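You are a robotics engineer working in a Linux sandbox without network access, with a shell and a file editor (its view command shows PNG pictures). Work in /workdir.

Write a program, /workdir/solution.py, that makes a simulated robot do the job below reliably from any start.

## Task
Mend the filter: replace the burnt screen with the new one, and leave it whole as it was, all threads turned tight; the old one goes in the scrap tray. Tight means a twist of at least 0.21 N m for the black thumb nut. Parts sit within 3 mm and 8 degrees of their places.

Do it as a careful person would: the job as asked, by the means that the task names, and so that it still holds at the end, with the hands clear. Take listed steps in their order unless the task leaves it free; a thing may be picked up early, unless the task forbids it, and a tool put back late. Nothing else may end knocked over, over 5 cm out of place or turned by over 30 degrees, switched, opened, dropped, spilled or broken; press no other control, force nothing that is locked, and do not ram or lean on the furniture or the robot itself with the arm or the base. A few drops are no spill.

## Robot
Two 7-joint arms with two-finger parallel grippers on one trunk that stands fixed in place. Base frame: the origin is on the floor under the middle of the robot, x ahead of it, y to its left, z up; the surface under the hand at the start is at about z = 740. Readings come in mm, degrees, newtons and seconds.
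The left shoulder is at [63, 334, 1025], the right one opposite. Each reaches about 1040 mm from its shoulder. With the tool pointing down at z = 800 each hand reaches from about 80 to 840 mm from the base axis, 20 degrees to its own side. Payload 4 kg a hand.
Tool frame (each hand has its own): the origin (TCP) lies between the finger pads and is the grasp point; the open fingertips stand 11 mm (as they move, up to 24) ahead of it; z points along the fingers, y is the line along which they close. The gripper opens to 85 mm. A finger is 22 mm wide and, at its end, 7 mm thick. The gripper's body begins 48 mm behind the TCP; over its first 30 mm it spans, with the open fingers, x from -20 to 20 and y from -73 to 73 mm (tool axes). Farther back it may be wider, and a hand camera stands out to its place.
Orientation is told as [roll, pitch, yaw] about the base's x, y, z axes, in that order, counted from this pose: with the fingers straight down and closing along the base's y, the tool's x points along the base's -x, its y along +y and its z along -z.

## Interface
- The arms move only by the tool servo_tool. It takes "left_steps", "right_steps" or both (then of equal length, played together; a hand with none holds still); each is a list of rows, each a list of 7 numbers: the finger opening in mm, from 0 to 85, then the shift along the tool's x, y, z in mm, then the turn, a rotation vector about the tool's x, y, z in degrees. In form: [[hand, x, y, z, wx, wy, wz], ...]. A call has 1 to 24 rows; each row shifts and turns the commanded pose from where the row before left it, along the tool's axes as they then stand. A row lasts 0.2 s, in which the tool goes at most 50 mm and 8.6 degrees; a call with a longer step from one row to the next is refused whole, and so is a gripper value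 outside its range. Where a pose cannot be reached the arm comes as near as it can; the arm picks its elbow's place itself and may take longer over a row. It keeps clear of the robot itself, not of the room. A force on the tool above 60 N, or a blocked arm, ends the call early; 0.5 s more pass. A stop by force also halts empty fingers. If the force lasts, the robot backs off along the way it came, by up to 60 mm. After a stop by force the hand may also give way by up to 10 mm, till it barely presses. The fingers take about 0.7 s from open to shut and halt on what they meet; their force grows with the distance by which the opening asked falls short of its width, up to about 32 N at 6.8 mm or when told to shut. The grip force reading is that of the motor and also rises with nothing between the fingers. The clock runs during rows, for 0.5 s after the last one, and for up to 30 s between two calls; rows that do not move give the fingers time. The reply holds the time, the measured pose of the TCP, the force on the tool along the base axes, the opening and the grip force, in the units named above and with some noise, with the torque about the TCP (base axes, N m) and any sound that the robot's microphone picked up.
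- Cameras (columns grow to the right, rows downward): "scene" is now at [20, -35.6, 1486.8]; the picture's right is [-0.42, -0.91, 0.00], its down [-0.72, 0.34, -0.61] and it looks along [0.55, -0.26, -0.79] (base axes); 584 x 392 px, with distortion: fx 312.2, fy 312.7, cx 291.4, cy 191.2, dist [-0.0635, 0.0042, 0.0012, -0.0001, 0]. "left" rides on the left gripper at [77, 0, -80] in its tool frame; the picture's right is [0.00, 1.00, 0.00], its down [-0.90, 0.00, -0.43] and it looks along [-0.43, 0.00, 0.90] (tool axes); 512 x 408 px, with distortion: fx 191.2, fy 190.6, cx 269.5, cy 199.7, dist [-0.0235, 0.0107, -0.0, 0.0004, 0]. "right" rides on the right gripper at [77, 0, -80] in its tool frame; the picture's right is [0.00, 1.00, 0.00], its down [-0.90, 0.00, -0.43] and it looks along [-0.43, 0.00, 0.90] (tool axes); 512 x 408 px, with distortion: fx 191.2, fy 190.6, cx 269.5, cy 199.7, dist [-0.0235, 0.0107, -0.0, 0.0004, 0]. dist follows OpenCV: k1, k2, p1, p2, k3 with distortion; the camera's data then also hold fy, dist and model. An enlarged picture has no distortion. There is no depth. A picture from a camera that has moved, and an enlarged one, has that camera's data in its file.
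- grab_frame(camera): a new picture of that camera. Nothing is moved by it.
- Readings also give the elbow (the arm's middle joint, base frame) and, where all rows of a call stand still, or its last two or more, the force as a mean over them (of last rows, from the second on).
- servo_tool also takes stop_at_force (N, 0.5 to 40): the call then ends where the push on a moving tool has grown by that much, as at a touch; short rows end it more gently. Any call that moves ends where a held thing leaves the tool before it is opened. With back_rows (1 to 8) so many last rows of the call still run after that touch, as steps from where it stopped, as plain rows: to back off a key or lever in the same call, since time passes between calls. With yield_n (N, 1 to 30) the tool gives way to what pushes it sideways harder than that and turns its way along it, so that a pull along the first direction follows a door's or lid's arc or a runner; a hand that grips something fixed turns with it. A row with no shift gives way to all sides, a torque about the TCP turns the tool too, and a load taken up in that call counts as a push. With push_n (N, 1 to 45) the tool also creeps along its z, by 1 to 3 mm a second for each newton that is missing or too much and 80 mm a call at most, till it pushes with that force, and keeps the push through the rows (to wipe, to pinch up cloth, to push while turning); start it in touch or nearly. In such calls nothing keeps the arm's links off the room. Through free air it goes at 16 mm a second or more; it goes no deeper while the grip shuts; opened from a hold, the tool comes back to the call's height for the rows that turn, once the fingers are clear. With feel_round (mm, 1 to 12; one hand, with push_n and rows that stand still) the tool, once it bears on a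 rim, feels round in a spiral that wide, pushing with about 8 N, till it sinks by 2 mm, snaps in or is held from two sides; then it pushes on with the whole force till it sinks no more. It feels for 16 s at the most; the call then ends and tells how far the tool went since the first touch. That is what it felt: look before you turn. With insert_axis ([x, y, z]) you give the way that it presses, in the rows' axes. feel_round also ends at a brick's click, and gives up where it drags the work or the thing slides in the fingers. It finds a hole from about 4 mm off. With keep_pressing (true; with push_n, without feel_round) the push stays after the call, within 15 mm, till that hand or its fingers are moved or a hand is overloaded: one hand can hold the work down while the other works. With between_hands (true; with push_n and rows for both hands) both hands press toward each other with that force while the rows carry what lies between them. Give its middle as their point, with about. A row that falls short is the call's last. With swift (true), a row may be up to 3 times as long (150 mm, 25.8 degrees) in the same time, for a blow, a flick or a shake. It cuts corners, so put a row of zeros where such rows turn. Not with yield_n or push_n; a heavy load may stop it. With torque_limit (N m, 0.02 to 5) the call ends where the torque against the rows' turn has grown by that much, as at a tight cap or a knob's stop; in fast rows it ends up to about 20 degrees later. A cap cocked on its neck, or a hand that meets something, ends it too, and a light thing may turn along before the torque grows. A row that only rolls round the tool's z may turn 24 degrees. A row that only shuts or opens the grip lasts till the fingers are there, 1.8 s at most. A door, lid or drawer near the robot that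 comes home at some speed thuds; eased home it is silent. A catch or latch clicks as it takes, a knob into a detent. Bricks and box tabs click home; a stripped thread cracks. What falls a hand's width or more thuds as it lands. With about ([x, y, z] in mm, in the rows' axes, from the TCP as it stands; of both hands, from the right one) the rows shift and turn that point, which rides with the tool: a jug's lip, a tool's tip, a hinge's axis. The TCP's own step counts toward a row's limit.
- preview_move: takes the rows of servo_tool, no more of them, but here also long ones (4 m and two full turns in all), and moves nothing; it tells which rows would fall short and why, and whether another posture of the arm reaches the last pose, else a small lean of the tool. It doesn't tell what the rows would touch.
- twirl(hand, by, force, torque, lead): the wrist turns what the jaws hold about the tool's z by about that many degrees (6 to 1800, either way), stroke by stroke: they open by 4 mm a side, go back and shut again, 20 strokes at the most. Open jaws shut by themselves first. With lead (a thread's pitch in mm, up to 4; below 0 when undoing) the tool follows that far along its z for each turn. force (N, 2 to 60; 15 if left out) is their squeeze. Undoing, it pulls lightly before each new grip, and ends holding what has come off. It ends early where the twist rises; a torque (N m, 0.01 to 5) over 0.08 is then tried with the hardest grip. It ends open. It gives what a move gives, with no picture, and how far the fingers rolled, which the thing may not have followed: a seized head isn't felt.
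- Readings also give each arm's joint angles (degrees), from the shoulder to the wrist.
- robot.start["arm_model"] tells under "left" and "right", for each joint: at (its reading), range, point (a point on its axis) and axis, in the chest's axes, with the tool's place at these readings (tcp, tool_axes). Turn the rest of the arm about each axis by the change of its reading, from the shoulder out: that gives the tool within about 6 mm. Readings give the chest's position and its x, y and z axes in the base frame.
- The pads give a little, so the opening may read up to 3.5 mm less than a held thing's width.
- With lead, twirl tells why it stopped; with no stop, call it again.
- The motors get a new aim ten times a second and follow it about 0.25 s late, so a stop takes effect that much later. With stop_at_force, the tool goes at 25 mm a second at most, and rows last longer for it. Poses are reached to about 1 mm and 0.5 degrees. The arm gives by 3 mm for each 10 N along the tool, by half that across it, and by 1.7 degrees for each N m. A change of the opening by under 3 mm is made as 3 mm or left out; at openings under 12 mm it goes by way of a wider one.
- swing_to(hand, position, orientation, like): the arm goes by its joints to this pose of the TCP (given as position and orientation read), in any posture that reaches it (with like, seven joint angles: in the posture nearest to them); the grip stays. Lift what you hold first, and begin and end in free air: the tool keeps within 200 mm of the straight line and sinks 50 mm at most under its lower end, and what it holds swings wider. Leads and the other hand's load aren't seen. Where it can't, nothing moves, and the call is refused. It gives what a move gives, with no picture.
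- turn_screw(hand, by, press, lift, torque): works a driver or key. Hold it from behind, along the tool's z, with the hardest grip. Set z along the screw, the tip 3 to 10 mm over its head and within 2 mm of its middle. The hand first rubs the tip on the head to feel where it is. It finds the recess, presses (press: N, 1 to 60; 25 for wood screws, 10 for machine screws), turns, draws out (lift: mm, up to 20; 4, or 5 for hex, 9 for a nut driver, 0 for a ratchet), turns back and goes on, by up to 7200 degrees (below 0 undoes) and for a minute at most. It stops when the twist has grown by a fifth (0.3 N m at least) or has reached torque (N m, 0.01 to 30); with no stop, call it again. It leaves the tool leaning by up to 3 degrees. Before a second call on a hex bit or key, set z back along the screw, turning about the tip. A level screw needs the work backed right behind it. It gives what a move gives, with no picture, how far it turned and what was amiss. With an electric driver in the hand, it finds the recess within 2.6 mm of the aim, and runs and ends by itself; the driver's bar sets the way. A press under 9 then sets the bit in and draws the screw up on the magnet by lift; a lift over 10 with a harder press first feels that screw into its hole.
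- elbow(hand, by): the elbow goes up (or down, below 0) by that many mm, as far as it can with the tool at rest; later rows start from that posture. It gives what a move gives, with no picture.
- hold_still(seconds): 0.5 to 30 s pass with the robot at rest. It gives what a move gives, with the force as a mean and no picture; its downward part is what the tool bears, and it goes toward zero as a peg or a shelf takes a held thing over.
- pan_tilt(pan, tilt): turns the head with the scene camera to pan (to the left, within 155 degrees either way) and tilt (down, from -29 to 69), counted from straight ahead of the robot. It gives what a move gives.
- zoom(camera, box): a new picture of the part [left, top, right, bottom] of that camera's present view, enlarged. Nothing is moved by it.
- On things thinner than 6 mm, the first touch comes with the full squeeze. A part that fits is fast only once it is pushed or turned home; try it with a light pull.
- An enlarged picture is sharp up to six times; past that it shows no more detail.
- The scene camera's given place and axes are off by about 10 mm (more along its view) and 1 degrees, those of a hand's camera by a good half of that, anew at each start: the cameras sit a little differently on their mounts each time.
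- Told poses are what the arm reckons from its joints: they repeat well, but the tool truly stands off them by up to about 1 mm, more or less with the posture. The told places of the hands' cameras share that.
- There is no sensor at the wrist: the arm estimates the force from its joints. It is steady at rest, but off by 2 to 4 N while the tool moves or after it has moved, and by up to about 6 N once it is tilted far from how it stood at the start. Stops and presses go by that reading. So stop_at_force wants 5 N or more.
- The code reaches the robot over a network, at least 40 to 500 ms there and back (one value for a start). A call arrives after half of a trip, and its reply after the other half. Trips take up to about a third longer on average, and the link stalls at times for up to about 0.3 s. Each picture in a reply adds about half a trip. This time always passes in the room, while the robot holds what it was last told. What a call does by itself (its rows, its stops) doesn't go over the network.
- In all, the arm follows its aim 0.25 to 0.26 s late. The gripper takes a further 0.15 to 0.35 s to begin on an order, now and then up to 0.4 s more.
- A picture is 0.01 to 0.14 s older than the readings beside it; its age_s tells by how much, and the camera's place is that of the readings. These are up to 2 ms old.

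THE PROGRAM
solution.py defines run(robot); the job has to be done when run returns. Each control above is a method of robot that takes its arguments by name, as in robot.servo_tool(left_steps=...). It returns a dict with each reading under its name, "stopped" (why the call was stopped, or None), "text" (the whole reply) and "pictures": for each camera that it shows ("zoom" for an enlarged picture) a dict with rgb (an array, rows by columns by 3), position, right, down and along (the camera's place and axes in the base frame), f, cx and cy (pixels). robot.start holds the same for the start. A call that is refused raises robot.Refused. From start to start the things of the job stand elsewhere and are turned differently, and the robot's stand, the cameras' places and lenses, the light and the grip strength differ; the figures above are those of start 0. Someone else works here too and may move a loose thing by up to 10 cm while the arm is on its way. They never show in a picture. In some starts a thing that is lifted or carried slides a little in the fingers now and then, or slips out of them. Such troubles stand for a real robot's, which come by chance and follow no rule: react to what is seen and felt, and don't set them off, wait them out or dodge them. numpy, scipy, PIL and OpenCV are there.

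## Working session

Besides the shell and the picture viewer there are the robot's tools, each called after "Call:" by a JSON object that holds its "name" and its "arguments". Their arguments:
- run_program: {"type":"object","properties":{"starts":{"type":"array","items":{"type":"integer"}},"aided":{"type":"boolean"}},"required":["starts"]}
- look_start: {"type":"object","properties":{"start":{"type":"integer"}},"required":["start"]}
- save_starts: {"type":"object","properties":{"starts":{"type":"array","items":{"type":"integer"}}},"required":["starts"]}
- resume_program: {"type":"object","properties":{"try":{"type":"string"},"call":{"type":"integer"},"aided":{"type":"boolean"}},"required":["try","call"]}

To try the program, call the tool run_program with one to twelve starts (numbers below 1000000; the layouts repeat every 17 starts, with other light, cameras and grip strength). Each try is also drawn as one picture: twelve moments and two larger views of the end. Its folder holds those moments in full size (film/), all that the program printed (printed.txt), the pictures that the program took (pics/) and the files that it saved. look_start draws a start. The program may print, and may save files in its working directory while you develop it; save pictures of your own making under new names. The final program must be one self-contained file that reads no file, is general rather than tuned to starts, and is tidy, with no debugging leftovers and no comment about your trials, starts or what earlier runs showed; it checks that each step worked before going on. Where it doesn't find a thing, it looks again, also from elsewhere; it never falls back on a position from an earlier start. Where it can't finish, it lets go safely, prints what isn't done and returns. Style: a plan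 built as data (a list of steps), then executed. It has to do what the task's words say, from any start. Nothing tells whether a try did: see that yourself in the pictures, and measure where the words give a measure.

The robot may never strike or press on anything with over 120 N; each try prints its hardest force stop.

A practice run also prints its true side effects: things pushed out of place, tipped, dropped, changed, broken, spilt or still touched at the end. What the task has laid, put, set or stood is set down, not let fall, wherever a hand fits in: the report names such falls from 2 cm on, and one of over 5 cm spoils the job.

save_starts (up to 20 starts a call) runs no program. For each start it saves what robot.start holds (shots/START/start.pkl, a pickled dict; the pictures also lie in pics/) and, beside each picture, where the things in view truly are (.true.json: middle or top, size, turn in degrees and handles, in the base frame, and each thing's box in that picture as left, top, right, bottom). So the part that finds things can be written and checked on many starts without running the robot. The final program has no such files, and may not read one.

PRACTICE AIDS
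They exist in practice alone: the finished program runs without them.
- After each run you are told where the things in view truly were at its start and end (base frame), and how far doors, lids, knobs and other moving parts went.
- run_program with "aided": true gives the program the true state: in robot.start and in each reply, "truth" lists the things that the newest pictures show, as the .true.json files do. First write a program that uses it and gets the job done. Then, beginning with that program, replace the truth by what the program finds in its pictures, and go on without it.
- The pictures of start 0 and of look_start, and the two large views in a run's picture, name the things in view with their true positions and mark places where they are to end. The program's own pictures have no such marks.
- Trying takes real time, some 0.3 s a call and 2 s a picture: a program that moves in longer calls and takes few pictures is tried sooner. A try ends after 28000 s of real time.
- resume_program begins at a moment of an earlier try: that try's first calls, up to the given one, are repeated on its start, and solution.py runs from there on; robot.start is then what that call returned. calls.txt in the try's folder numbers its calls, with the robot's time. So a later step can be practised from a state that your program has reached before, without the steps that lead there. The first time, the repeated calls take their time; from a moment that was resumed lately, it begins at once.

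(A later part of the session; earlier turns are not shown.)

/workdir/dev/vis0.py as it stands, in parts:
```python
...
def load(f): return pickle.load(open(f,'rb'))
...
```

Call:
{"name": "run_program", "arguments": {"starts": [1,6,7,10,13,15,16,3,17,26,22,29], "aided": true}}

```text
start 1: the program ran to its end; ended at 442 s after 167 calls; force stops 0; side effects: none; picture: runs/011_start1/film.png
truly, at the start (base frame, mm): glue filter base middle [716.0, -238.0, 804.0], turned -105.0 degrees; new screen middle [673.0, -42.0, 766.0], turned -82.0 degrees; filter bell middle [716.0, -238.0, 815.0], turned -105.0 degrees; black thumb nut middle [716.0, -238.0, 862.0], turned -105.0 degrees; scrap tray top [579.0, -256.0, 745.0], turned -93.0 degrees; yellow port cap middle [535.0, -375.0, 749.0], turned -90.0 degrees; yellow port cap middle [535.0, -430.0, 749.0], turned -90.0 degrees; yellow port cap middle [590.0, -375.0, 749.0], turned -90.0 degrees; yellow port cap middle [590.0, -430.0, 749.0], turned -90.0 degrees; scrap tray middle [579.0, -256.0, 756.0], turned -93.0 degrees; tub middle [590.0, 170.0, 765.0], turned -90.0 degrees; glue manifold middle [715.0, -405.0, 763.0], turned 180.0 degrees; towel middle [806.0, 153.0, 758.0], its own corners [[789.0, 156.0, 741.0], [780.0, 84.0, 743.0], [758.0, 94.0, 749.0], [826.0, 267.0, 741.0]], 24% lying open
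truly, at the end (base frame, mm): glue filter base middle [716.0, -238.0, 804.0], turned -105.0 degrees; new screen middle [680.0, -138.0, 756.0], turned -177.0 degrees; screen retainer middle [581.0, -155.0, 746.0], turned -38.0 degrees; filter bell middle [561.0, -76.0, 778.0], turned -98.0 degrees; black thumb nut middle [640.0, -126.0, 750.0], turned -128.0 degrees; burnt screen middle [579.0, -255.0, 770.0], turned -68.0 degrees; scrap tray top [579.0, -256.0, 745.0], turned -93.0 degrees; scrap tray middle [579.0, -256.0, 756.0], turned -93.0 degrees; test record slip middle [525.0, 440.0, 881.0], its own corners [[475.0, 474.0, 880.0], [475.0, 406.0, 881.0], [575.0, 406.0, 880.0], [575.0, 474.0, 880.0]], 100% lying open; glue manifold middle [715.0, -405.0, 763.0], turned 180.0 degrees; test record slip middle [529.0, 512.0, 881.0], its own corners [[479.0, 546.0, 880.0], [479.0, 478.0, 880.0], [579.0, 478.0, 880.0], [579.0, 546.0, 880.0]], 100% lying open; yellow port cap middle [590.0, -375.0, 749.0], turned -90.0 degrees; rubber stamp middle [640.0, 455.0, 918.0], turned -90.0 degrees; yellow port cap middle [535.0, -375.0, 749.0], turned -90.0 degrees; yellow port cap middle [590.0, -430.0, 749.0], turned -90.0 degrees; test record slip middle [525.0, 584.0, 881.0], its own corners [[475.0, 618.0, 880.0], [475.0, 550.0, 880.0], [575.0, 550.0, 880.0], [575.0, 618.0, 880.0]], 100% lying open
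Stopped: the new screen is not to be seen standing anywhere. Not done: fit the new screen; refit the screen retainer; refit the bell; start the thumb nut on its thread; turn the thumb nut tight; take the hand clear.

start 6: the program ran to its end; ended at 750 s after 262 calls; force stops 0; side effects: none; picture: runs/011_start6/film.png
truly, at the start (base frame, mm): glue filter base middle [602.0, -168.0, 804.0], turned -109.0 degrees; new screen middle [535.0, 23.0, 766.0], turned -118.0 degrees; filter bell middle [602.0, -168.0, 815.0], turned -109.0 degrees; black thumb nut middle [602.0, -168.0, 862.0], turned -109.0 degrees; scrap tray top [427.0, -153.0, 745.0], turned -90.0 degrees; yellow port cap middle [440.0, -325.0, 749.0], turned -90.0 degrees; yellow port cap middle [385.0, -325.0, 749.0], turned -90.0 degrees; yellow port cap middle [440.0, -380.0, 749.0], turned -90.0 degrees; yellow port cap middle [385.0, -380.0, 749.0], turned -90.0 degrees; glue manifold middle [565.0, -355.0, 763.0], turned 180.0 degrees; scrap tray middle [427.0, -153.0, 756.0], turned -90.0 degrees; tub middle [440.0, 220.0, 765.0], turned -90.0 degrees; towel middle [656.0, 204.0, 758.0], its own corners [[639.0, 206.0, 741.0], [630.0, 134.0, 743.0], [608.0, 144.0, 749.0], [676.0, 318.0, 741.0]], 24% lying open
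truly, at the end (base frame, mm): glue filter base middle [602.0, -168.0, 804.0], turned -109.0 degrees; new screen middle [602.0, -169.0, 809.0], turned -122.0 degrees; filter bell middle [602.0, -168.0, 815.0], turned -109.0 degrees; black thumb nut middle [602.0, -168.0, 862.0], turned 68.0 degrees; burnt screen middle [426.0, -152.0, 770.0], turned -97.0 degrees; scrap tray top [428.0, -153.0, 745.0], turned -90.0 degrees; test record slip middle [375.0, 490.0, 881.0], its own corners [[325.0, 524.0, 880.0], [325.0, 456.0, 881.0], [425.0, 456.0, 880.0], [425.0, 524.0, 880.0]], 100% lying open; rubber stamp middle [490.0, 505.0, 918.0], turned -90.0 degrees; scrap tray middle [428.0, -153.0, 756.0], turned -90.0 degrees; glue manifold middle [565.0, -355.0, 763.0], turned 180.0 degrees; yellow port cap middle [440.0, -325.0, 749.0], turned -90.0 degrees; test record slip middle [379.0, 562.0, 881.0], its own corners [[329.0, 596.0, 880.0], [329.0, 528.0, 880.0], [429.0, 528.0, 880.0], [429.0, 596.0, 880.0]], 100% lying open; yellow port cap middle [440.0, -380.0, 749.0], turned -90.0 degrees; yellow port cap middle [385.0, -325.0, 749.0], turned -90.0 degrees; ink pad middle [485.0, 605.0, 886.0], turned -88.0 degrees; bronze bush middle [590.0, 585.0, 912.0], slid to 0.0 (shut 0.0, open 10.0)
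truly, parts that move: bronze bush slides from 0 (shut) to 10 (open) mm: 0 at the start, 0 to 0 on the way, 0 at the end
The new screen is in, the thumb nut is tight, and the burnt screen is in the scrap tray.

start 7: the program ran to its end; ended at 734 s after 242 calls; force stops 0; side effects: none; picture: runs/011_start7/film.png
truly, at the start (base frame, mm): glue filter base middle [677.0, -272.0, 804.0], turned -64.0 degrees; new screen middle [596.0, -64.0, 766.0], turned -70.0 degrees; filter bell middle [677.0, -272.0, 815.0], turned -64.0 degrees; black thumb nut middle [677.0, -272.0, 862.0], turned -64.0 degrees; scrap tray top [525.0, -279.0, 745.0], turned -89.0 degrees; yellow port cap middle [485.0, -425.0, 749.0], turned -90.0 degrees; tub middle [540.0, 120.0, 765.0], turned -90.0 degrees; yellow port cap middle [485.0, -480.0, 749.0], turned -90.0 degrees; yellow port cap middle [540.0, -425.0, 749.0], turned -90.0 degrees; yellow port cap middle [540.0, -480.0, 749.0], turned -90.0 degrees; scrap tray middle [525.0, -279.0, 756.0], turned -89.0 degrees; rubber stamp middle [590.0, 405.0, 918.0], turned -90.0 degrees; towel middle [756.0, 103.0, 758.0], its own corners [[739.0, 106.0, 741.0], [730.0, 34.0, 743.0], [708.0, 44.0, 749.0], [776.0, 217.0, 741.0]], 24% lying open; test record slip middle [475.0, 390.0, 881.0], its own corners [[425.0, 424.0, 880.0], [425.0, 356.0, 881.0], [525.0, 356.0, 880.0], [525.0, 424.0, 880.0]], 100% lying open; glue manifold middle [665.0, -455.0, 763.0], turned 180.0 degrees
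truly, at the end (base frame, mm): glue filter base middle [677.0, -272.0, 804.0], turned -64.0 degrees; new screen middle [677.0, -272.0, 809.0], turned -139.0 degrees; filter bell middle [676.0, -272.0, 815.0], turned -65.0 degrees; black thumb nut middle [677.0, -272.0, 862.0], turned -102.0 degrees; burnt screen middle [525.0, -279.0, 770.0], turned -70.0 degrees; scrap tray top [525.0, -279.0, 745.0], turned -89.0 degrees; test record slip middle [475.0, 390.0, 881.0], its own corners [[425.0, 424.0, 880.0], [425.0, 356.0, 881.0], [525.0, 356.0, 880.0], [525.0, 424.0, 880.0]], 100% lying open; test record slip middle [479.0, 462.0, 881.0], its own corners [[429.0, 496.0, 880.0], [429.0, 428.0, 880.0], [529.0, 428.0, 880.0], [529.0, 496.0, 880.0]], 100% lying open; scrap tray middle [525.0, -279.0, 756.0], turned -89.0 degrees; rubber stamp middle [590.0, 405.0, 918.0], turned -90.0 degrees; glue manifold middle [665.0, -455.0, 763.0], turned 180.0 degrees; yellow port cap middle [540.0, -425.0, 749.0], turned -90.0 degrees; yellow port cap middle [485.0, -425.0, 749.0], turned -90.0 degrees; yellow port cap middle [540.0, -480.0, 749.0], turned -90.0 degrees; ink pad middle [585.0, 505.0, 886.0], turned -88.0 degrees; yellow port cap middle [485.0, -480.0, 749.0], turned -90.0 degrees
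truly, parts that move: bronze bush slides from 0 (shut) to 10 (open) mm: 0 at the start, 0 to 0 on the way, 0 at the end
The new screen is in, the thumb nut is tight, and the burnt screen is in the scrap tray.

start 10: the program ran to its end; ended at 740 s after 257 calls; force stops 0; side effects: none; picture: runs/011_start10/film.png
truly, at the start (base frame, mm): glue filter base middle [661.0, -86.0, 804.0], turned -46.0 degrees; new screen middle [553.0, 29.0, 766.0], turned -81.0 degrees; filter bell middle [661.0, -86.0, 815.0], turned -46.0 degrees; black thumb nut middle [661.0, -86.0, 862.0], turned -46.0 degrees; scrap tray top [485.0, -207.0, 745.0], turned -85.0 degrees; tub middle [490.0, 220.0, 765.0], turned -90.0 degrees; scrap tray middle [485.0, -207.0, 756.0], turned -85.0 degrees; yellow port cap middle [435.0, -325.0, 749.0], turned -90.0 degrees; yellow port cap middle [490.0, -325.0, 749.0], turned -90.0 degrees; yellow port cap middle [435.0, -380.0, 749.0], turned -90.0 degrees; yellow port cap middle [490.0, -380.0, 749.0], turned -90.0 degrees; towel middle [706.0, 203.0, 758.0], its own corners [[689.0, 206.0, 741.0], [680.0, 134.0, 743.0], [658.0, 144.0, 749.0], [726.0, 317.0, 741.0]], 24% lying open; glue manifold middle [615.0, -355.0, 763.0], turned 180.0 degrees; test record slip middle [425.0, 490.0, 881.0], its own corners [[375.0, 524.0, 880.0], [375.0, 456.0, 881.0], [475.0, 456.0, 880.0], [475.0, 524.0, 880.0]], 100% lying open
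truly, at the end (base frame, mm): glue filter base middle [661.0, -86.0, 804.0], turned -46.0 degrees; new screen middle [660.0, -87.0, 809.0], turned -132.0 degrees; filter bell middle [661.0, -86.0, 815.0], turned -46.0 degrees; black thumb nut middle [661.0, -86.0, 862.0], turned -83.0 degrees; burnt screen middle [485.0, -207.0, 770.0], turned -53.0 degrees; scrap tray top [485.0, -207.0, 745.0], turned -85.0 degrees; test record slip middle [425.0, 490.0, 881.0], its own corners [[375.0, 524.0, 880.0], [375.0, 456.0, 881.0], [475.0, 456.0, 880.0], [475.0, 524.0, 880.0]], 100% lying open; rubber stamp middle [540.0, 505.0, 918.0], turned -90.0 degrees; scrap tray middle [485.0, -207.0, 756.0], turned -85.0 degrees; test record slip middle [429.0, 562.0, 881.0], its own corners [[379.0, 596.0, 880.0], [379.0, 528.0, 880.0], [479.0, 528.0, 880.0], [479.0, 596.0, 880.0]], 100% lying open; glue manifold middle [615.0, -355.0, 763.0], turned 180.0 degrees; towel middle [706.0, 203.0, 758.0], its own corners [[689.0, 206.0, 741.0], [680.0, 134.0, 743.0], [658.0, 144.0, 749.0], [726.0, 317.0, 741.0]], 24% lying open; yellow port cap middle [490.0, -325.0, 749.0], turned -90.0 degrees; ink pad middle [535.0, 605.0, 886.0], turned -88.0 degrees; test record slip middle [425.0, 634.0, 881.0], its own corners [[375.0, 668.0, 880.0], [375.0, 600.0, 880.0], [475.0, 600.0, 880.0], [475.0, 668.0, 880.0]], 100% lying open; tub middle [490.0, 220.0, 765.0], turned -90.0 degrees
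truly, parts that move: bronze bush slides from 0 (shut) to 10 (open) mm: 0 at the start, 0 to 0 on the way, 0 at the end
The new screen is in, the thumb nut is tight, and the burnt screen is in the scrap tray.

start 13: the program ran to its end; ended at 766 s after 246 calls; force stops 0; side effects: none; picture: runs/011_start13/film.png
truly, at the start (base frame, mm): glue filter base middle [604.0, -137.0, 804.0], turned -94.0 degrees; new screen middle [572.0, 5.0, 766.0], turned -100.0 degrees; filter bell middle [604.0, -137.0, 815.0], turned -94.0 degrees; black thumb nut middle [604.0, -137.0, 862.0], turned -94.0 degrees; scrap tray top [486.0, -193.0, 745.0], turned -104.0 degrees; yellow port cap middle [490.0, -325.0, 749.0], turned -90.0 degrees; yellow port cap middle [490.0, -380.0, 749.0], turned -90.0 degrees; yellow port cap middle [435.0, -325.0, 749.0], turned -90.0 degrees; yellow port cap middle [435.0, -380.0, 749.0], turned -90.0 degrees; glue manifold middle [615.0, -355.0, 763.0], turned 180.0 degrees; tub middle [490.0, 220.0, 765.0], turned -90.0 degrees; scrap tray middle [486.0, -193.0, 756.0], turned -104.0 degrees; towel middle [706.0, 203.0, 758.0], its own corners [[689.0, 206.0, 741.0], [680.0, 134.0, 743.0], [658.0, 144.0, 749.0], [726.0, 317.0, 741.0]], 24% lying open
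truly, at the end (base frame, mm): glue filter base middle [604.0, -137.0, 804.0], turned -94.0 degrees; new screen middle [604.0, -138.0, 809.0], turned -110.0 degrees; filter bell middle [604.0, -137.0, 815.0], turned -95.0 degrees; black thumb nut middle [604.0, -137.0, 862.0], turned 78.0 degrees; burnt screen middle [487.0, -193.0, 770.0], turned -130.0 degrees; scrap tray top [486.0, -193.0, 745.0], turned -104.0 degrees; scrap tray middle [486.0, -193.0, 756.0], turned -104.0 degrees; test record slip middle [425.0, 490.0, 881.0], its own corners [[375.0, 524.0, 880.0], [375.0, 456.0, 881.0], [475.0, 456.0, 880.0], [475.0, 524.0, 880.0]], 100% lying open; rubber stamp middle [540.0, 505.0, 918.0], turned -90.0 degrees; glue manifold middle [615.0, -355.0, 763.0], turned 180.0 degrees; yellow port cap middle [490.0, -325.0, 749.0], turned -90.0 degrees; test record slip middle [429.0, 562.0, 881.0], its own corners [[379.0, 596.0, 880.0], [379.0, 528.0, 880.0], [479.0, 528.0, 880.0], [479.0, 596.0, 880.0]], 100% lying open; yellow port cap middle [435.0, -325.0, 749.0], turned -90.0 degrees; yellow port cap middle [490.0, -380.0, 749.0], turned -90.0 degrees; leaflet middle [940.0, -219.0, 873.0], turned -85.0 degrees; yellow port cap middle [435.0, -380.0, 749.0], turned -90.0 degrees
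The new screen is in, the thumb nut is tight, and the burnt screen is in the scrap tray.

start 15: the program ran to its end; ended at 779 s after 247 calls; force stops 0; side effects: none; picture: runs/011_start15/film.png
truly, at the start (base frame, mm): glue filter base middle [697.0, -143.0, 804.0], turned -57.0 degrees; new screen middle [597.0, 23.0, 766.0], turned -97.0 degrees; filter bell middle [697.0, -143.0, 815.0], turned -57.0 degrees; black thumb nut middle [697.0, -143.0, 862.0], turned -57.0 degrees; scrap tray top [515.0, -186.0, 745.0], turned -96.0 degrees; yellow port cap middle [435.0, -325.0, 749.0], turned -90.0 degrees; yellow port cap middle [490.0, -325.0, 749.0], turned -90.0 degrees; yellow port cap middle [435.0, -380.0, 749.0], turned -90.0 degrees; tub middle [490.0, 220.0, 765.0], turned -90.0 degrees; yellow port cap middle [490.0, -380.0, 749.0], turned -90.0 degrees; scrap tray middle [515.0, -186.0, 756.0], turned -96.0 degrees; glue manifold middle [615.0, -355.0, 763.0], turned 180.0 degrees; towel middle [706.0, 204.0, 758.0], its own corners [[689.0, 206.0, 741.0], [680.0, 134.0, 743.0], [658.0, 144.0, 749.0], [726.0, 318.0, 741.0]], 24% lying open
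truly, at the end (base frame, mm): glue filter base middle [696.0, -143.0, 804.0], turned -57.0 degrees; new screen middle [696.0, -142.0, 809.0], turned -125.0 degrees; filter bell middle [696.0, -143.0, 815.0], turned -60.0 degrees; black thumb nut middle [696.0, -143.0, 862.0], turned -110.0 degrees; burnt screen middle [516.0, -186.0, 770.0], turned -58.0 degrees; scrap tray top [515.0, -186.0, 745.0], turned -96.0 degrees; test record slip middle [425.0, 490.0, 881.0], its own corners [[375.0, 524.0, 880.0], [375.0, 456.0, 881.0], [475.0, 456.0, 880.0], [475.0, 524.0, 880.0]], 100% lying open; scrap tray middle [515.0, -186.0, 756.0], turned -96.0 degrees; rubber stamp middle [540.0, 505.0, 918.0], turned -90.0 degrees; glue manifold middle [615.0, -355.0, 763.0], turned 180.0 degrees; test record slip middle [429.0, 562.0, 881.0], its own corners [[379.0, 596.0, 880.0], [379.0, 528.0, 880.0], [479.0, 528.0, 880.0], [479.0, 596.0, 880.0]], 100% lying open; leaflet middle [994.0, -235.0, 873.0], turned -109.0 degrees; yellow port cap middle [490.0, -325.0, 749.0], turned -90.0 degrees; ink pad middle [535.0, 605.0, 886.0], turned -88.0 degrees; test record slip middle [425.0, 634.0, 881.0], its own corners [[375.0, 668.0, 880.0], [375.0, 600.0, 880.0], [475.0, 600.0, 880.0], [475.0, 668.0, 880.0]], 100% lying open; yellow port cap middle [490.0, -380.0, 749.0], turned -90.0 degrees
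truly, parts that move: bronze bush slides from 0 (shut) to 10 (open) mm: 0 at the start, 0 to 0 on the way, 0 at the end
The new screen is in, the thumb nut is tight, and the burnt screen is in the scrap tray.

start 16: the program ran to its end; ended at 812 s after 273 calls; force stops 0; side effects: none; picture: runs/011_start16/film.png
truly, at the start (base frame, mm): glue filter base middle [669.0, -39.0, 804.0], turned -123.0 degrees; new screen middle [542.0, 8.0, 766.0], turned -65.0 degrees; filter bell middle [669.0, -39.0, 815.0], turned -123.0 degrees; black thumb nut middle [669.0, -39.0, 862.0], turned -123.0 degrees; scrap tray top [515.0, -152.0, 745.0], turned -97.0 degrees; yellow port cap middle [435.0, -325.0, 749.0], turned -90.0 degrees; yellow port cap middle [490.0, -325.0, 749.0], turned -90.0 degrees; yellow port cap middle [435.0, -380.0, 749.0], turned -90.0 degrees; yellow port cap middle [490.0, -380.0, 749.0], turned -90.0 degrees; scrap tray middle [515.0, -152.0, 756.0], turned -97.0 degrees; tub middle [490.0, 220.0, 765.0], turned -90.0 degrees; glue manifold middle [615.0, -355.0, 763.0], turned 180.0 degrees; test record slip middle [425.0, 490.0, 881.0], its own corners [[375.0, 524.0, 880.0], [375.0, 456.0, 881.0], [475.0, 456.0, 880.0], [475.0, 524.0, 880.0]], 100% lying open; rubber stamp middle [540.0, 505.0, 918.0], turned -90.0 degrees; towel middle [706.0, 203.0, 758.0], its own corners [[689.0, 206.0, 741.0], [680.0, 134.0, 743.0], [658.0, 144.0, 749.0], [726.0, 317.0, 741.0]], 24% lying open; test record slip middle [429.0, 562.0, 881.0], its own corners [[379.0, 596.0, 880.0], [379.0, 528.0, 880.0], [479.0, 528.0, 880.0], [479.0, 596.0, 880.0]], 100% lying open
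truly, at the end (base frame, mm): glue filter base middle [669.0, -39.0, 804.0], turned -123.0 degrees; new screen middle [670.0, -40.0, 809.0], turned -69.0 degrees; filter bell middle [669.0, -40.0, 815.0], turned -119.0 degrees; black thumb nut middle [669.0, -39.0, 862.0], turned -170.0 degrees; burnt screen middle [515.0, -152.0, 770.0], turned -130.0 degrees; scrap tray top [515.0, -152.0, 745.0], turned -97.0 degrees; test record slip middle [425.0, 490.0, 881.0], its own corners [[375.0, 524.0, 880.0], [375.0, 456.0, 881.0], [475.0, 456.0, 880.0], [475.0, 524.0, 880.0]], 100% lying open; scrap tray middle [515.0, -152.0, 756.0], turned -97.0 degrees; rubber stamp middle [540.0, 505.0, 918.0], turned -90.0 degrees; leaflet middle [934.0, -8.0, 873.0], turned -90.0 degrees; test record slip middle [429.0, 562.0, 881.0], its own corners [[379.0, 596.0, 880.0], [379.0, 528.0, 880.0], [479.0, 528.0, 880.0], [479.0, 596.0, 880.0]], 100% lying open; towel middle [706.0, 203.0, 758.0], its own corners [[689.0, 206.0, 741.0], [680.0, 134.0, 743.0], [658.0, 144.0, 749.0], [726.0, 317.0, 741.0]], 24% lying open; ink pad middle [535.0, 605.0, 886.0], turned -88.0 degrees; test record slip middle [425.0, 634.0, 881.0], its own corners [[375.0, 668.0, 880.0], [375.0, 600.0, 880.0], [475.0, 600.0, 880.0], [475.0, 668.0, 880.0]], 100% lying open; glue manifold middle [615.0, -355.0, 763.0], turned 180.0 degrees; tub middle [490.0, 220.0, 765.0], turned -90.0 degrees
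The new screen is in, the thumb nut is tight, and the burnt screen is in the scrap tray.

start 3: the program ran to its end; ended at 748 s after 262 calls; force stops 0; side effects: none; picture: runs/011_start3/film.png
truly, at the start (base frame, mm): glue filter base middle [557.0, -119.0, 804.0], turned -137.0 degrees; new screen middle [472.0, 20.0, 766.0], turned -95.0 degrees; filter bell middle [557.0, -119.0, 815.0], turned -137.0 degrees; black thumb nut middle [557.0, -119.0, 862.0], turned -137.0 degrees; scrap tray top [402.0, -197.0, 745.0], turned -79.0 degrees; tub middle [390.0, 220.0, 765.0], turned -90.0 degrees; glue manifold middle [515.0, -355.0, 763.0], turned 180.0 degrees; towel middle [606.0, 203.0, 758.0], its own corners [[589.0, 206.0, 741.0], [580.0, 134.0, 743.0], [558.0, 144.0, 749.0], [626.0, 317.0, 741.0]], 24% lying open; yellow port cap middle [390.0, -380.0, 749.0], turned -90.0 degrees; yellow port cap middle [390.0, -325.0, 749.0], turned -90.0 degrees; yellow port cap middle [335.0, -380.0, 749.0], turned -90.0 degrees; yellow port cap middle [335.0, -325.0, 749.0], turned -90.0 degrees; scrap tray middle [402.0, -197.0, 756.0], turned -79.0 degrees; leaflet middle [797.0, -18.0, 873.0], turned -89.0 degrees; rubber stamp middle [440.0, 505.0, 918.0], turned -90.0 degrees; test record slip middle [325.0, 490.0, 881.0], its own corners [[275.0, 524.0, 880.0], [275.0, 456.0, 881.0], [375.0, 456.0, 880.0], [375.0, 524.0, 880.0]], 100% lying open
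truly, at the end (base frame, mm): glue filter base middle [556.0, -119.0, 804.0], turned -137.0 degrees; new screen middle [556.0, -119.0, 809.0], turned -116.0 degrees; filter bell middle [556.0, -119.0, 815.0], turned -136.0 degrees; black thumb nut middle [556.0, -119.0, 862.0], turned 37.0 degrees; burnt screen middle [402.0, -197.0, 770.0], turned -146.0 degrees; scrap tray top [402.0, -197.0, 745.0], turned -79.0 degrees; rubber stamp middle [440.0, 505.0, 918.0], turned -90.0 degrees; scrap tray middle [402.0, -197.0, 756.0], turned -79.0 degrees; test record slip middle [325.0, 490.0, 881.0], its own corners [[275.0, 524.0, 880.0], [275.0, 456.0, 881.0], [375.0, 456.0, 880.0], [375.0, 524.0, 880.0]], 100% lying open; leaflet middle [797.0, -18.0, 873.0], turned -89.0 degrees; glue manifold middle [515.0, -355.0, 763.0], turned 180.0 degrees; test record slip middle [329.0, 562.0, 881.0], its own corners [[279.0, 596.0, 880.0], [279.0, 528.0, 880.0], [379.0, 528.0, 880.0], [379.0, 596.0, 880.0]], 100% lying open; bronze bush middle [540.0, 585.0, 912.0], slid to 0.0 (shut 0.0, open 10.0); yellow port cap middle [390.0, -325.0, 749.0], turned -90.0 degrees; ink pad middle [435.0, 605.0, 886.0], turned -88.0 degrees; stem guide block middle [540.0, 585.0, 895.0], turned -96.0 degrees
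truly, parts that move: bronze bush slides from 0 (shut) to 10 (open) mm: 0 at the start, 0 to 0 on the way, 0 at the end; press lever turns from 0 (shut) to 105 (open) degrees: -0 at the start, -0 to -0 on the way, -0 at the end
The new screen is in, the thumb nut is tight, and the burnt screen is in the scrap tray.

start 17: the program ran to its end; ended at 749 s after 247 calls; force stops 0; side effects: none; picture: runs/011_start17/film.png
truly, at the start (base frame, mm): glue filter base middle [613.0, -213.0, 804.0], turned -125.0 degrees; new screen middle [501.0, -55.0, 766.0], turned -99.0 degrees; filter bell middle [613.0, -213.0, 815.0], turned -125.0 degrees; black thumb nut middle [613.0, -213.0, 862.0], turned -125.0 degrees; scrap tray top [479.0, -197.0, 745.0], turned -90.0 degrees; yellow port cap middle [440.0, -430.0, 749.0], turned -90.0 degrees; yellow port cap middle [440.0, -375.0, 749.0], turned -90.0 degrees; glue manifold middle [565.0, -405.0, 763.0], turned 180.0 degrees; yellow port cap middle [385.0, -430.0, 749.0], turned -90.0 degrees; yellow port cap middle [385.0, -375.0, 749.0], turned -90.0 degrees; scrap tray middle [479.0, -197.0, 756.0], turned -90.0 degrees; towel middle [656.0, 153.0, 758.0], its own corners [[639.0, 156.0, 741.0], [630.0, 84.0, 743.0], [608.0, 94.0, 749.0], [676.0, 267.0, 741.0]], 24% lying open; tub middle [440.0, 170.0, 765.0], turned -90.0 degrees
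truly, at the end (base frame, mm): glue filter base middle [613.0, -213.0, 804.0], turned -125.0 degrees; new screen middle [613.0, -213.0, 809.0], turned -117.0 degrees; filter bell middle [613.0, -213.0, 815.0], turned -125.0 degrees; black thumb nut middle [613.0, -213.0, 862.0], turned 53.0 degrees; burnt screen middle [480.0, -197.0, 770.0], turned -92.0 degrees; scrap tray top [479.0, -197.0, 745.0], turned -90.0 degrees; rubber stamp middle [490.0, 455.0, 918.0], turned -90.0 degrees; test record slip middle [375.0, 440.0, 881.0], its own corners [[325.0, 474.0, 880.0], [325.0, 406.0, 881.0], [425.0, 406.0, 880.0], [425.0, 474.0, 880.0]], 100% lying open; scrap tray middle [479.0, -197.0, 756.0], turned -90.0 degrees; test record slip middle [379.0, 512.0, 881.0], its own corners [[329.0, 546.0, 880.0], [329.0, 478.0, 880.0], [429.0, 478.0, 880.0], [429.0, 546.0, 880.0]], 100% lying open; glue manifold middle [565.0, -405.0, 763.0], turned 180.0 degrees; ink pad middle [485.0, 555.0, 886.0], turned -88.0 degrees; yellow port cap middle [440.0, -375.0, 749.0], turned -90.0 degrees; bronze bush middle [590.0, 535.0, 912.0], slid to 0.0 (shut 0.0, open 10.0); test record slip middle [375.0, 584.0, 881.0], its own corners [[325.0, 618.0, 880.0], [325.0, 550.0, 880.0], [425.0, 550.0, 880.0], [425.0, 618.0, 880.0]], 100% lying open; stem guide block middle [590.0, 535.0, 895.0], turned -96.0 degrees
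truly, parts that move: bronze bush slides from 0 (shut) to 10 (open) mm: 0 at the start, 0 to 0 on the way, 0 at the end
The new screen is in, the thumb nut is tight, and the burnt screen is in the scrap tray.

start 26: the program ran to its end; ended at 785 s after 257 calls; force stops 0; side effects: none; picture: runs/011_start26/film.png
truly, at the start (base frame, mm): glue filter base middle [671.0, -53.0, 804.0], turned -121.0 degrees; new screen middle [545.0, 31.0, 766.0], turned -71.0 degrees; filter bell middle [671.0, -53.0, 815.0], turned -121.0 degrees; black thumb nut middle [671.0, -53.0, 862.0], turned -121.0 degrees; scrap tray top [521.0, -160.0, 745.0], turned -111.0 degrees; tub middle [490.0, 220.0, 765.0], turned -90.0 degrees; yellow port cap middle [490.0, -325.0, 749.0], turned -90.0 degrees; yellow port cap middle [435.0, -325.0, 749.0], turned -90.0 degrees; yellow port cap middle [490.0, -380.0, 749.0], turned -90.0 degrees; yellow port cap middle [435.0, -380.0, 749.0], turned -90.0 degrees; scrap tray middle [521.0, -160.0, 756.0], turned -111.0 degrees; glue manifold middle [615.0, -355.0, 763.0], turned 180.0 degrees; towel middle [706.0, 203.0, 758.0], its own corners [[689.0, 206.0, 741.0], [680.0, 134.0, 743.0], [658.0, 144.0, 749.0], [726.0, 317.0, 741.0]], 24% lying open; test record slip middle [425.0, 490.0, 881.0], its own corners [[375.0, 524.0, 880.0], [375.0, 456.0, 881.0], [475.0, 456.0, 880.0], [475.0, 524.0, 880.0]], 100% lying open; rubber stamp middle [540.0, 505.0, 918.0], turned -90.0 degrees
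truly, at the end (base frame, mm): glue filter base middle [671.0, -53.0, 804.0], turned -121.0 degrees; new screen middle [671.0, -53.0, 809.0], turned -107.0 degrees; filter bell middle [670.0, -53.0, 815.0], turned -121.0 degrees; black thumb nut middle [671.0, -53.0, 862.0], turned -168.0 degrees; burnt screen middle [522.0, -161.0, 770.0], turned -131.0 degrees; scrap tray top [521.0, -160.0, 745.0], turned -111.0 degrees; leaflet middle [889.0, -64.0, 873.0], turned -89.0 degrees; test record slip middle [425.0, 490.0, 881.0], its own corners [[375.0, 524.0, 880.0], [375.0, 456.0, 881.0], [475.0, 456.0, 880.0], [475.0, 524.0, 880.0]], 100% lying open; scrap tray middle [521.0, -160.0, 756.0], turned -111.0 degrees; rubber stamp middle [540.0, 505.0, 918.0], turned -90.0 degrees; test record slip middle [429.0, 562.0, 881.0], its own corners [[379.0, 596.0, 880.0], [379.0, 528.0, 880.0], [479.0, 528.0, 880.0], [479.0, 596.0, 880.0]], 100% lying open; towel middle [706.0, 203.0, 758.0], its own corners [[689.0, 206.0, 741.0], [680.0, 134.0, 743.0], [658.0, 144.0, 749.0], [726.0, 317.0, 741.0]], 24% lying open; glue manifold middle [615.0, -355.0, 763.0], turned 180.0 degrees; ink pad middle [535.0, 605.0, 886.0], turned -88.0 degrees; test record slip middle [425.0, 634.0, 881.0], its own corners [[375.0, 668.0, 880.0], [375.0, 600.0, 880.0], [475.0, 600.0, 880.0], [475.0, 668.0, 880.0]], 100% lying open; tub middle [490.0, 220.0, 765.0], turned -90.0 degrees
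truly, parts that move: bronze bush slides from 0 (shut) to 10 (open) mm: 0 at the start, 0 to 0 on the way, 0 at the end
The new screen is in, the thumb nut is tight, and the burnt screen is in the scrap tray.

start 22: the program ran to its end; ended at 748 s after 260 calls; force stops 0; side effects: none; picture: runs/011_start22/film.png
truly, at the start (base frame, mm): glue filter base middle [667.0, -161.0, 804.0], turned -73.0 degrees; new screen middle [578.0, 23.0, 766.0], turned -74.0 degrees; filter bell middle [667.0, -161.0, 815.0], turned -73.0 degrees; black thumb nut middle [667.0, -161.0, 862.0], turned -73.0 degrees; scrap tray top [521.0, -185.0, 745.0], turned -100.0 degrees; yellow port cap middle [490.0, -380.0, 749.0], turned -90.0 degrees; glue manifold middle [615.0, -355.0, 763.0], turned 180.0 degrees; yellow port cap middle [490.0, -325.0, 749.0], turned -90.0 degrees; yellow port cap middle [435.0, -380.0, 749.0], turned -90.0 degrees; yellow port cap middle [435.0, -325.0, 749.0], turned -90.0 degrees; scrap tray middle [521.0, -185.0, 756.0], turned -100.0 degrees; tub middle [490.0, 220.0, 765.0], turned -90.0 degrees; towel middle [706.0, 203.0, 758.0], its own corners [[689.0, 206.0, 741.0], [680.0, 134.0, 743.0], [658.0, 144.0, 749.0], [726.0, 317.0, 741.0]], 24% lying open
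truly, at the end (base frame, mm): glue filter base middle [667.0, -161.0, 804.0], turned -73.0 degrees; new screen middle [667.0, -161.0, 809.0], turned -103.0 degrees; filter bell middle [667.0, -161.0, 815.0], turned -73.0 degrees; black thumb nut middle [667.0, -161.0, 862.0], turned -97.0 degrees; burnt screen middle [521.0, -184.0, 770.0], turned -44.0 degrees; scrap tray top [521.0, -185.0, 745.0], turned -100.0 degrees; scrap tray middle [521.0, -185.0, 756.0], turned -100.0 degrees; test record slip middle [425.0, 490.0, 881.0], its own corners [[375.0, 524.0, 880.0], [375.0, 456.0, 881.0], [475.0, 456.0, 880.0], [475.0, 524.0, 880.0]], 100% lying open; rubber stamp middle [540.0, 505.0, 918.0], turned -90.0 degrees; glue manifold middle [615.0, -355.0, 763.0], turned 180.0 degrees; test record slip middle [429.0, 562.0, 881.0], its own corners [[379.0, 596.0, 880.0], [379.0, 528.0, 880.0], [479.0, 528.0, 880.0], [479.0, 596.0, 880.0]], 100% lying open; yellow port cap middle [490.0, -325.0, 749.0], turned -90.0 degrees; yellow port cap middle [490.0, -380.0, 749.0], turned -90.0 degrees; yellow port cap middle [435.0, -325.0, 749.0], turned -90.0 degrees; ink pad middle [535.0, 605.0, 886.0], turned -88.0 degrees; test record slip middle [425.0, 634.0, 881.0], its own corners [[375.0, 668.0, 880.0], [375.0, 600.0, 880.0], [475.0, 600.0, 880.0], [475.0, 668.0, 880.0]], 100% lying open
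truly, parts that move: bronze bush slides from 0 (shut) to 10 (open) mm: 0 at the start, 0 to 0 on the way, 0 at the end
The new screen is in, the thumb nut is tight, and the burnt screen is in the scrap tray.

start 29: the program ran to its end; ended at 745 s after 242 calls; force stops 0; side effects: none; picture: runs/011_start29/film.png
truly, at the start (base frame, mm): glue filter base middle [729.0, -156.0, 804.0], turned -77.0 degrees; new screen middle [707.0, -37.0, 766.0], turned -106.0 degrees; filter bell middle [729.0, -156.0, 815.0], turned -77.0 degrees; black thumb nut middle [729.0, -156.0, 862.0], turned -77.0 degrees; scrap tray top [578.0, -223.0, 745.0], turned -84.0 degrees; yellow port cap middle [535.0, -375.0, 749.0], turned -90.0 degrees; yellow port cap middle [535.0, -430.0, 749.0], turned -90.0 degrees; yellow port cap middle [590.0, -375.0, 749.0], turned -90.0 degrees; yellow port cap middle [590.0, -430.0, 749.0], turned -90.0 degrees; scrap tray middle [578.0, -223.0, 756.0], turned -84.0 degrees; tub middle [590.0, 170.0, 765.0], turned -90.0 degrees; glue manifold middle [715.0, -405.0, 763.0], turned 180.0 degrees; test record slip middle [525.0, 440.0, 881.0], its own corners [[475.0, 474.0, 880.0], [475.0, 406.0, 881.0], [575.0, 406.0, 880.0], [575.0, 474.0, 880.0]], 100% lying open; rubber stamp middle [640.0, 455.0, 918.0], turned -90.0 degrees
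truly, at the end (base frame, mm): glue filter base middle [729.0, -156.0, 804.0], turned -77.0 degrees; new screen middle [730.0, -156.0, 809.0], turned -166.0 degrees; filter bell middle [729.0, -156.0, 815.0], turned -77.0 degrees; black thumb nut middle [729.0, -156.0, 862.0], turned -137.0 degrees; burnt screen middle [577.0, -223.0, 770.0], turned -76.0 degrees; scrap tray top [578.0, -223.0, 745.0], turned -84.0 degrees; scrap tray middle [578.0, -223.0, 756.0], turned -84.0 degrees; test record slip middle [525.0, 440.0, 881.0], its own corners [[475.0, 474.0, 880.0], [475.0, 406.0, 881.0], [575.0, 406.0, 880.0], [575.0, 474.0, 880.0]], 100% lying open; test record slip middle [529.0, 512.0, 881.0], its own corners [[479.0, 546.0, 880.0], [479.0, 478.0, 880.0], [579.0, 478.0, 880.0], [579.0, 546.0, 880.0]], 100% lying open; glue manifold middle [715.0, -405.0, 763.0], turned 180.0 degrees; yellow port cap middle [590.0, -375.0, 749.0], turned -90.0 degrees; rubber stamp middle [640.0, 455.0, 918.0], turned -90.0 degrees; yellow port cap middle [535.0, -375.0, 749.0], turned -90.0 degrees; test record slip middle [525.0, 584.0, 881.0], its own corners [[475.0, 618.0, 880.0], [475.0, 550.0, 880.0], [575.0, 550.0, 880.0], [575.0, 618.0, 880.0]], 100% lying open; yellow port cap middle [590.0, -430.0, 749.0], turned -90.0 degrees; yellow port cap middle [535.0, -430.0, 749.0], turned -90.0 degrees
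The new screen is in, the thumb nut is tight, and the burnt screen is in the scrap tray.
```

```bash
cd /workdir; python tmp/summ.py 011 4 | grep -v "  min\|tip ptp" | cut -c1-300; awk '/transfer new screen/{f=1} f' runs/011_start1/log.txt | cut -c1-200 | sed -n '8,32p'
```

```text
== runs/011_start1  442.0  67 real 761.584
  hold nut>mat 0.2,-0.1,-0.9/-0.0 | bell>mat -0.1,-0.1,-0.1/0.0 | ring>mat -0.0,-0.1,-0.3/-0.0 | burnt>tray 0.1,-0.1,0.3/0.0
  * 396.4#125 new>filter T new [680.0, -138.0, 756.0] yaw -177.0 tilt 90 foot 741.0
  * 396.4#125 new>filter ! take_loose Setback the new screen is not where it was
  * 396.4#125 new>filter > recover new screen
  * 439.1#165 new>filter ! take_loose Trouble the new screen is not to be seen standing anywhere
== runs/011_start3  748.3  2 real 1316.033
  hold nut>mat 0.4,-0.1,0.1/0.0 | bell>mat -0.0,0.1,0.3/-0.0 | ring>mat -0.3,0.1,0.6/-0.0 | burnt>tray -0.2,-0.1,0.5/0.0 | new>filter -0.1,-0.1,0.6/-0.0 | ring>filter -0.1,-0.1,-0.1/-0.0 | bell>filter -0.1,-0.0,0.2/0.0 | nut>filter 0.2,0.1,-0.6/0.0
  * 435.1#154 ring>filter ! take_loose Setback the screen retainer is not where it was
  * 435.1#154 ring>filter > recover screen retainer
== runs/011_start6  750.1  2 real 1366.758
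  hold nut>mat 0.3,-0.7,0.0/0.0 | bell>mat 0.2,-0.1,-0.1/-0.0 | ring>mat 0.5,-0.1,-0.2/-0.0 | burnt>tray -0.1,-0.0,-0.1/0.0 | new>filter 0.0,0.0,-0.5/0.0 | ring>filter 0.0,0.1,2.4/-0.0 | bell>filter 0.1,0.0,-0.3/0.0 | nut>filter -0.0,0.1,-0.6/0.0
  * 389.6#127 new>filter ! take_loose Setback the new screen is not where it was
  * 389.6#127 new>filter > recover new screen
  * 523.9#209 bell>filter . servo_tool {'push_n': 10, 'feel_round': 3, 'insert_axis': [-0.0034906514152236103, 0.0, 0.9999939076577905]} [601.7, -167.5, 839.1] [0.4, 1.5, -165.1] F [3.5, 0.8, -2.1] w 45.9 j7 -3.2 3 (right hand): it sank and bears again, or
== runs/011_start7  734.2  42 real 1364.81
  hold nut>mat 0.5,-0.0,1.1/0.0 | bell>mat -0.1,-0.1,0.3/0.0 | ring>mat -0.0,0.1,-0.8/0.0 | burnt>tray -0.1,-0.2,-0.2/0.0 | new>filter 0.1,0.1,0.2/0.0 | ring>filter -0.0,0.0,-0.3/-0.0 | bell>filter 0.1,-0.2,-0.4/0.0 | nut>filter 0.6,-0.2,-0.3/0.0
== runs/011_start10  739.7  7 real 1286.319
  hold nut>mat -0.1,-0.1,0.5/0.0 | bell>mat 0.1,-0.2,0.1/0.0 | ring>mat -0.2,-0.4,0.9/0.0 | burnt>tray -0.4,0.0,0.9/0.0 | new>filter 0.0,-0.2,0.1/0.0 | ring>filter 0.0,-0.2,-0.8/-0.0 | bell>filter 0.0,-0.3,-0.1/0.0 | nut>filter 0.1,-0.3,-0.3/0.0
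  * 394.5#125 new>filter ! take_loose Setback the new screen is not where it was
  * 394.5#125 new>filter > recover new screen
== runs/011_start13  765.5  6 real 1309.109
  hold nut>mat 0.2,0.1,-0.8/0.0 | bell>mat 0.3,0.1,0.2/-0.0 | ring>mat 0.2,-0.1,-0.0/-0.0 | burnt>tray -0.1,0.1,0.2/0.0 | new>filter 0.4,-0.1,-0.2/0.0 | ring>filter 0.3,0.1,-0.4/-0.0 | bell>filter 0.3,-0.1,-0.1/-0.0 | nut>filter 0.3,0.0,-0.3/0.0
== runs/011_start15  778.5  247 real 1401.5
  hold nut>mat 0.2,0.0,-3.7/0.0 | bell>mat -0.2,-0.1,0.4/0.0 | ring>mat -0.1,0.0,-0.1/-0.0 | burnt>tray -0.4,-0.0,-0.1/0.0 | new>filter -0.1,-0.1,0.1/0.0 | ring>filter 0.3,0.0,0.0/-0.0 | bell>filter -0.2,-0.1,0.1/-0.0 | nut>filter 0.2,-0.3,0.0/0.0
  * 535.0#192 bell>filter . servo_tool {'push_n': 10, 'feel_round': 3, 'insert_axis': [-0.001745328365898187, -0.005235955856592642, 0.9999847691815926]} [695.0, -142.9, 835.4] [0.1, 1.5, -163.0] F [7.5, 3.9, 6.1] w 46.4 j7 2.3   []
== runs/011_start16  812.1  3 real 1524.261
  hold nut>mat 0.1,-0.1,1.1/0.0 | bell>mat 0.5,-0.1,0.7/-0.0 | ring>mat -0.2,0.1,-1.2/-0.0 | burnt>tray 0.1,-0.0,-0.5/0.0 | new>filter -0.1,0.1,-0.4/0.0 | ring>filter 0.1,0.2,-0.1/-0.0 | bell>filter 0.1,0.1,0.1/0.0 | nut>filter 0.1,-0.1,2.1/0.0
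  * 378.8#109 burnt>tray ! take_from_filter Setback the fingers are empty
  * 378.8#109 burnt>tray > recover burnt screen
  * 511.8#190 bell>filter ! put_on_filter Setback the fingers are empty
  * 511.8#190 bell>filter > recover bell
== runs/011_start17  748.6  7 real 1226.333
  hold nut>mat 0.2,0.1,1.1/0.0 | bell>mat 0.0,-0.1,0.4/-0.0 | ring>mat 0.2,-0.0,-0.3/-0.0 | burnt>tray -0.2,0.1,0.6/-0.0 | new>filter 0.1,-0.0,-0.0/-0.0 | ring>filter 0.2,-0.0,0.8/-0.0 | bell>filter -0.0,-0.0,0.2/-0.0 | nut>filter 0.0,-0.1,0.1/0.0
== runs/011_start22  748.1  60 real 1324.24
  hold nut>mat 0.2,0.1,0.5/0.0 | bell>mat -0.0,0.1,0.4/-0.0 | ring>mat -0.2,0.1,0.1/-0.0 | burnt>tray 0.0,0.1,-0.6/0.0 | new>filter 0.1,0.1,0.1/-0.0 | ring>filter 0.0,-0.1,0.1/-0.0 | bell>filter 0.0,-0.2,0.4/-0.0 | nut>filter -0.1,-0.2,0.1/0.0
  * 510.2#205 nut>filter ! take_loose Setback the fingers are empty
  * 510.2#205 nut>filter > recover thumb nut
== runs/011_start26  784.7  7 real 1444.706
  hold nut>mat -0.8,-0.8,1.2/0.0 | bell>mat 0.5,-0.1,0.3/-0.0 | ring>mat 0.1,0.0,-0.2/-0.0 | burnt>tray -0.2,-0.2,-0.2/0.0 | new>filter 0.0,-0.2,0.0/0.0 | ring>filter -0.1,-0.1,0.1/-0.0 | bell>filter 0.1,-0.2,0.2/0.0 | nut>filter 0.1,0.0,-0.3/0.0
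  * 460.3#151 ring>filter ! take_loose Setback the screen retainer is not where it was
  * 460.3#151 ring>filter > recover screen retainer
== runs/011_start29  745.3  2 real 1243.794
  hold nut>mat 0.3,-0.1,2.6/0.0 | bell>mat -0.1,0.1,0.2/-0.0 | ring>mat 0.2,0.0,-0.4/-0.0 | burnt>tray -0.1,-0.1,0.1/0.0 | new>filter 0.2,0.0,-0.4/0.0 | ring>filter -0.2,0.1,0.2/-0.0 | bell>filter 0.0,0.1,-0.1/-0.0 | nut>filter 0.1,-0.1,-0.0/0.0
 391.1 #122   < find_part  -> ([672.97 -42.43 791.  ], view)
 396.4 #124   . servo_tool {'stop_at_force': 9} [673.2, -42.0, 826.4] [0.0, -0.2, -150.0] F [0.2, 1.2, -1.2] w 46.4 j7 5.0   
 396.4 #125   T new [680.0, -138.0, 756.0] yaw -177.0 tilt 90 foot 741.0
 396.4 #125   < search view, shape:dull, [672.97 -42.43 791.  ], 10, 0.40 -> (0.00, [672.97 -42.43 791.  ], 0.00)
 396.4 #125  ! take_loose Setback the new screen is not where it was
 396.4 #125  > recover new screen
 397.3 #126  > take_loose new screen
 397.3 #126   > find_part new screen
 397.3 #126    > sight new screen, [672.97 -42.43]
 400.0 #129     < search view, shape:dull, [672.97 -42.43], 35, 0.50 -> (0.00, [637.97 -76.93 791.  ], 0.00)
 400.0 #129     < fit fn, [637.97 -76.93 791.  ], (2, 2, 6), (1.50, 1, 0.60) -> ([637.97 -76.91 790.97], 0.00)
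 401.4 #131     < search view, shape:dull, [672.97 -42.43], 35, 0.50 -> (0.00, [637.97 -76.43 791.  ], 0.00)
 401.4 #131     < fit fn, [637.97 -76.43 791.  ], (2, 2, 6), (1.50, 1, 0.60) -> ([637.89 -76.42 791.33], 0.00)
 402.7 #133     < search view, shape:dull, [672.97 -42.43], 35, 0.50 -> (0.00, [640.97 -77.43 791.  ], 0.00)
 402.7 #133     < fit fn, [640.97 -77.43 791.  ], (2, 2, 6), (1.50, 1, 0.60) -> ([640.99 -77.46 791.02], 0.00)
 404.8 #135    < search view, shape:dull, [ 690.  -155.5], 218.50, 1.00, fn -> (0.48, [ 607.  -350.5  791. ], 0.00)
 404.8 #135    > sight new screen, [ 607.  -350.5]
 408.3 #137     < search view, shape:dull, [ 607.  -350.5], 35, 0.50 -> (0.38, [ 596.  -375.5  791. ], 0.00)
 408.3 #137     < fit fn, [ 596.  -375.5  791. ], (2, 2, 6), (1.50, 1, 0.60) -> ([ 595.69 -375.36  792.07], 0.23)
 409.6 #139     < search view, shape:dull, [ 607.  -350.5], 35, 0.50 -> (0.37, [ 595.5 -384.   791. ], 0.00)
 409.6 #139     < fit fn, [ 595.5 -384.   791. ], (2, 2, 6), (1.50, 1, 0.60) -> ([ 595.64 -383.97  790.65], 0.20)
 410.9 #141     < search view, shape:dull, [ 607.  -350.5], 35, 0.50 -> (0.39, [ 596. -376.  791.], 0.00)
 410.9 #141     < fit fn, [ 596. -376.  791.], (2, 2, 6), (1.50, 1, 0.60) -> ([ 595.71 -375.93  791.12], 0.22)
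 413.9 #143    < search view, shape:dull, [ 690.  -155.5], 218.50, 1.00, fn -> (0.42, [ 553.  -347.5  791. ], 0.00)
 413.9 #143    > sight new screen, [ 553.  -347.5]
```

```bash
cd /workdir && python tmp/rv.py 0.8 011_start1 122 125 135 143 011_start16 187 $(python - <<'E'
import pickle
L=[l[0] for l in pickle.load(open('/workdir/runs/011_start16/looks.pkl','rb'))]
print(*[n for n in L if n>190][:3])
E
) ; awk '/transfer bell, filter/{f=1} f' runs/011_start16/log.txt | cut -c1-200 | sed -n '10,34p'; grep -n "#10[7-9] \|#11[0-5] " runs/011_start16/log.txt | cut -c1-220 | grep -v "fit\|search"
```

```text
 504.0 #186   < search view, shape:red, [ 629.7  -236.61  816.  ], 10, 0.40 -> (0.95, [ 630.1  -236.61  816.  ], 0.00)
 504.0 #186   < fit fn, [ 629.7  -236.61  816.  ], (2, 2, 1), (1.50, 1, 0.60) -> ([ 629.81 -236.76  816.34], 0.93)
 508.4 #188   . servo_tool {'stop_at_force': 9} [629.4, -236.8, 798.6] [-0.1, 0.0, -119.9] F [-0.7, -0.2, 1.7] w 63.6 j7 44.6   
 508.4 #188   > grip bell, [ 629.81 -236.76  816.34]
 510.2 #189   < hold [  0.28   0.   -17.44]
 510.2 #189  > put_on_filter 
 510.2 #189   > find_rod 
 510.2 #189    > find_filter 
 511.8 #190     . servo_tool {} [629.7, -237.1, 891.0] [0.0, 0.2, -120.4] F [-0.8, -1.1, 0.9] w 4.4 j7 45.1 stopped in row 4 (right hand): the held thing left the tool; the commanded pose is now the m
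 511.8 #190    ! find_filter Setback the fingers are empty
 511.8 #190   ! find_rod Setback the fingers are empty
 511.8 #190  ! put_on_filter Setback the fingers are empty
 511.8 #190  > recover bell
 513.5 #191   . hold_still {'seconds': 1.0} [629.7, -237.1, 890.9] [0.0, 0.1, -120.4] F [-0.8, -1.1, 0.9] w 0.0 j7 45.1   
 515.1 #192  > take_loose bell
 515.1 #192   > find_part bell
 515.1 #192    > sight bell, [ 629.7 -237.1]
 517.6 #195     T bell [632.0, -235.0, 778.0] yaw -85.0 tilt 0 foot 741.0
 517.6 #195     < search view, shape:red, [ 629.7 -237.1], 35, 0.50 -> (0.99, [ 631.7 -235.1  816. ], 0.00)
 517.6 #195     < fit fn, [ 631.7 -235.1  816. ], (2, 2, 6), (1.50, 1, 0.60) -> ([ 631.87 -235.22  816.81], 1.00)
 517.6 #195    < sight  -> ([ 631.87 -235.22  816.  ], view)
 517.6 #195   < find_part  -> ([ 631.87 -235.22  816.  ], view)
 522.2 #197   . servo_tool {'stop_at_force': 9} [631.8, -235.4, 851.5] [0.1, 0.0, -119.9] F [-1.3, -1.1, 0.9] w 63.6 j7 44.8   
 522.2 #198   < search view, shape:red, [ 631.87 -235.22  816.  ], 10, 0.40 -> (0.95, [ 631.87 -235.22  816.  ], 0.00)
 522.2 #198   < fit fn, [ 631.87 -235.22  816.  ], (2, 2, 1), (1.50, 1, 0.60) -> ([ 631.9  -235.28  816.78], 0.93)
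168: 373.7 #107    . servo_tool {'stop_at_force': 9} [669.4, -39.1, 830.1] [-0.1, 0.0, -154.1] F [-1.5, -0.7, 0.1] w 46.8 j7 1.5   
169: 373.7 #107   > grip burnt screen, [669.19 -39.69 834.62]
170: 375.2 #108   < hold [-0.49  0.   -4.22]
171: 378.8 #109   . servo_tool {'stop_at_force': 15} [668.9, -39.4, 906.0] [-0.1, 0.1, -154.1] F [-0.7, -0.7, 0.2] w 0.0 j7 1.3 stopped in row 2 (right hand): the held thing left the tool; the commanded pose is now the m
172: 378.8 #109  ! take_from_filter Setback the fingers are empty
173: 378.8 #109  > recover burnt screen
174: 380.5 #110   . hold_still {'seconds': 1.0} [668.9, -39.4, 906.1] [-0.1, 0.0, -154.1] F [-0.7, -0.6, -0.1] w 0.0 j7 1.3   
175: 381.9 #111  > foot_on_rod burnt screen
176: 381.9 #111   > find_filter 
181: 384.9 #115  < foot_on_rod  -> [669.6  -39.2  783.69]
182: 384.9 #115  > take_from_filter burnt screen, [669.6  -39.2  783.69]
183: 384.9 #115   > reach_on_rod burnt screen, [669.6  -39.2  783.69]Traceback (most recent call last):
  File "/workdir/tmp/rv.py", line 23, in <module>
    im=draw(view(run,int(a))); cv2.putText(im,f'{run} {a}',(4,16),0,.55,(255,255,0),1); ims.append(im)
            ~~~~^^^^^^^^^^^^
  File "/workdir/tmp/rv.py", line 8, in view
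    f,(n,m,s)=files(run)[n]; p=json.load(open(f[:-4]+'.json')); p['rgb']=cv2.imread(f)[...,::-1]; return View(p,m,s)
              ~~~~~~~~~~^^^
KeyError: 187
```

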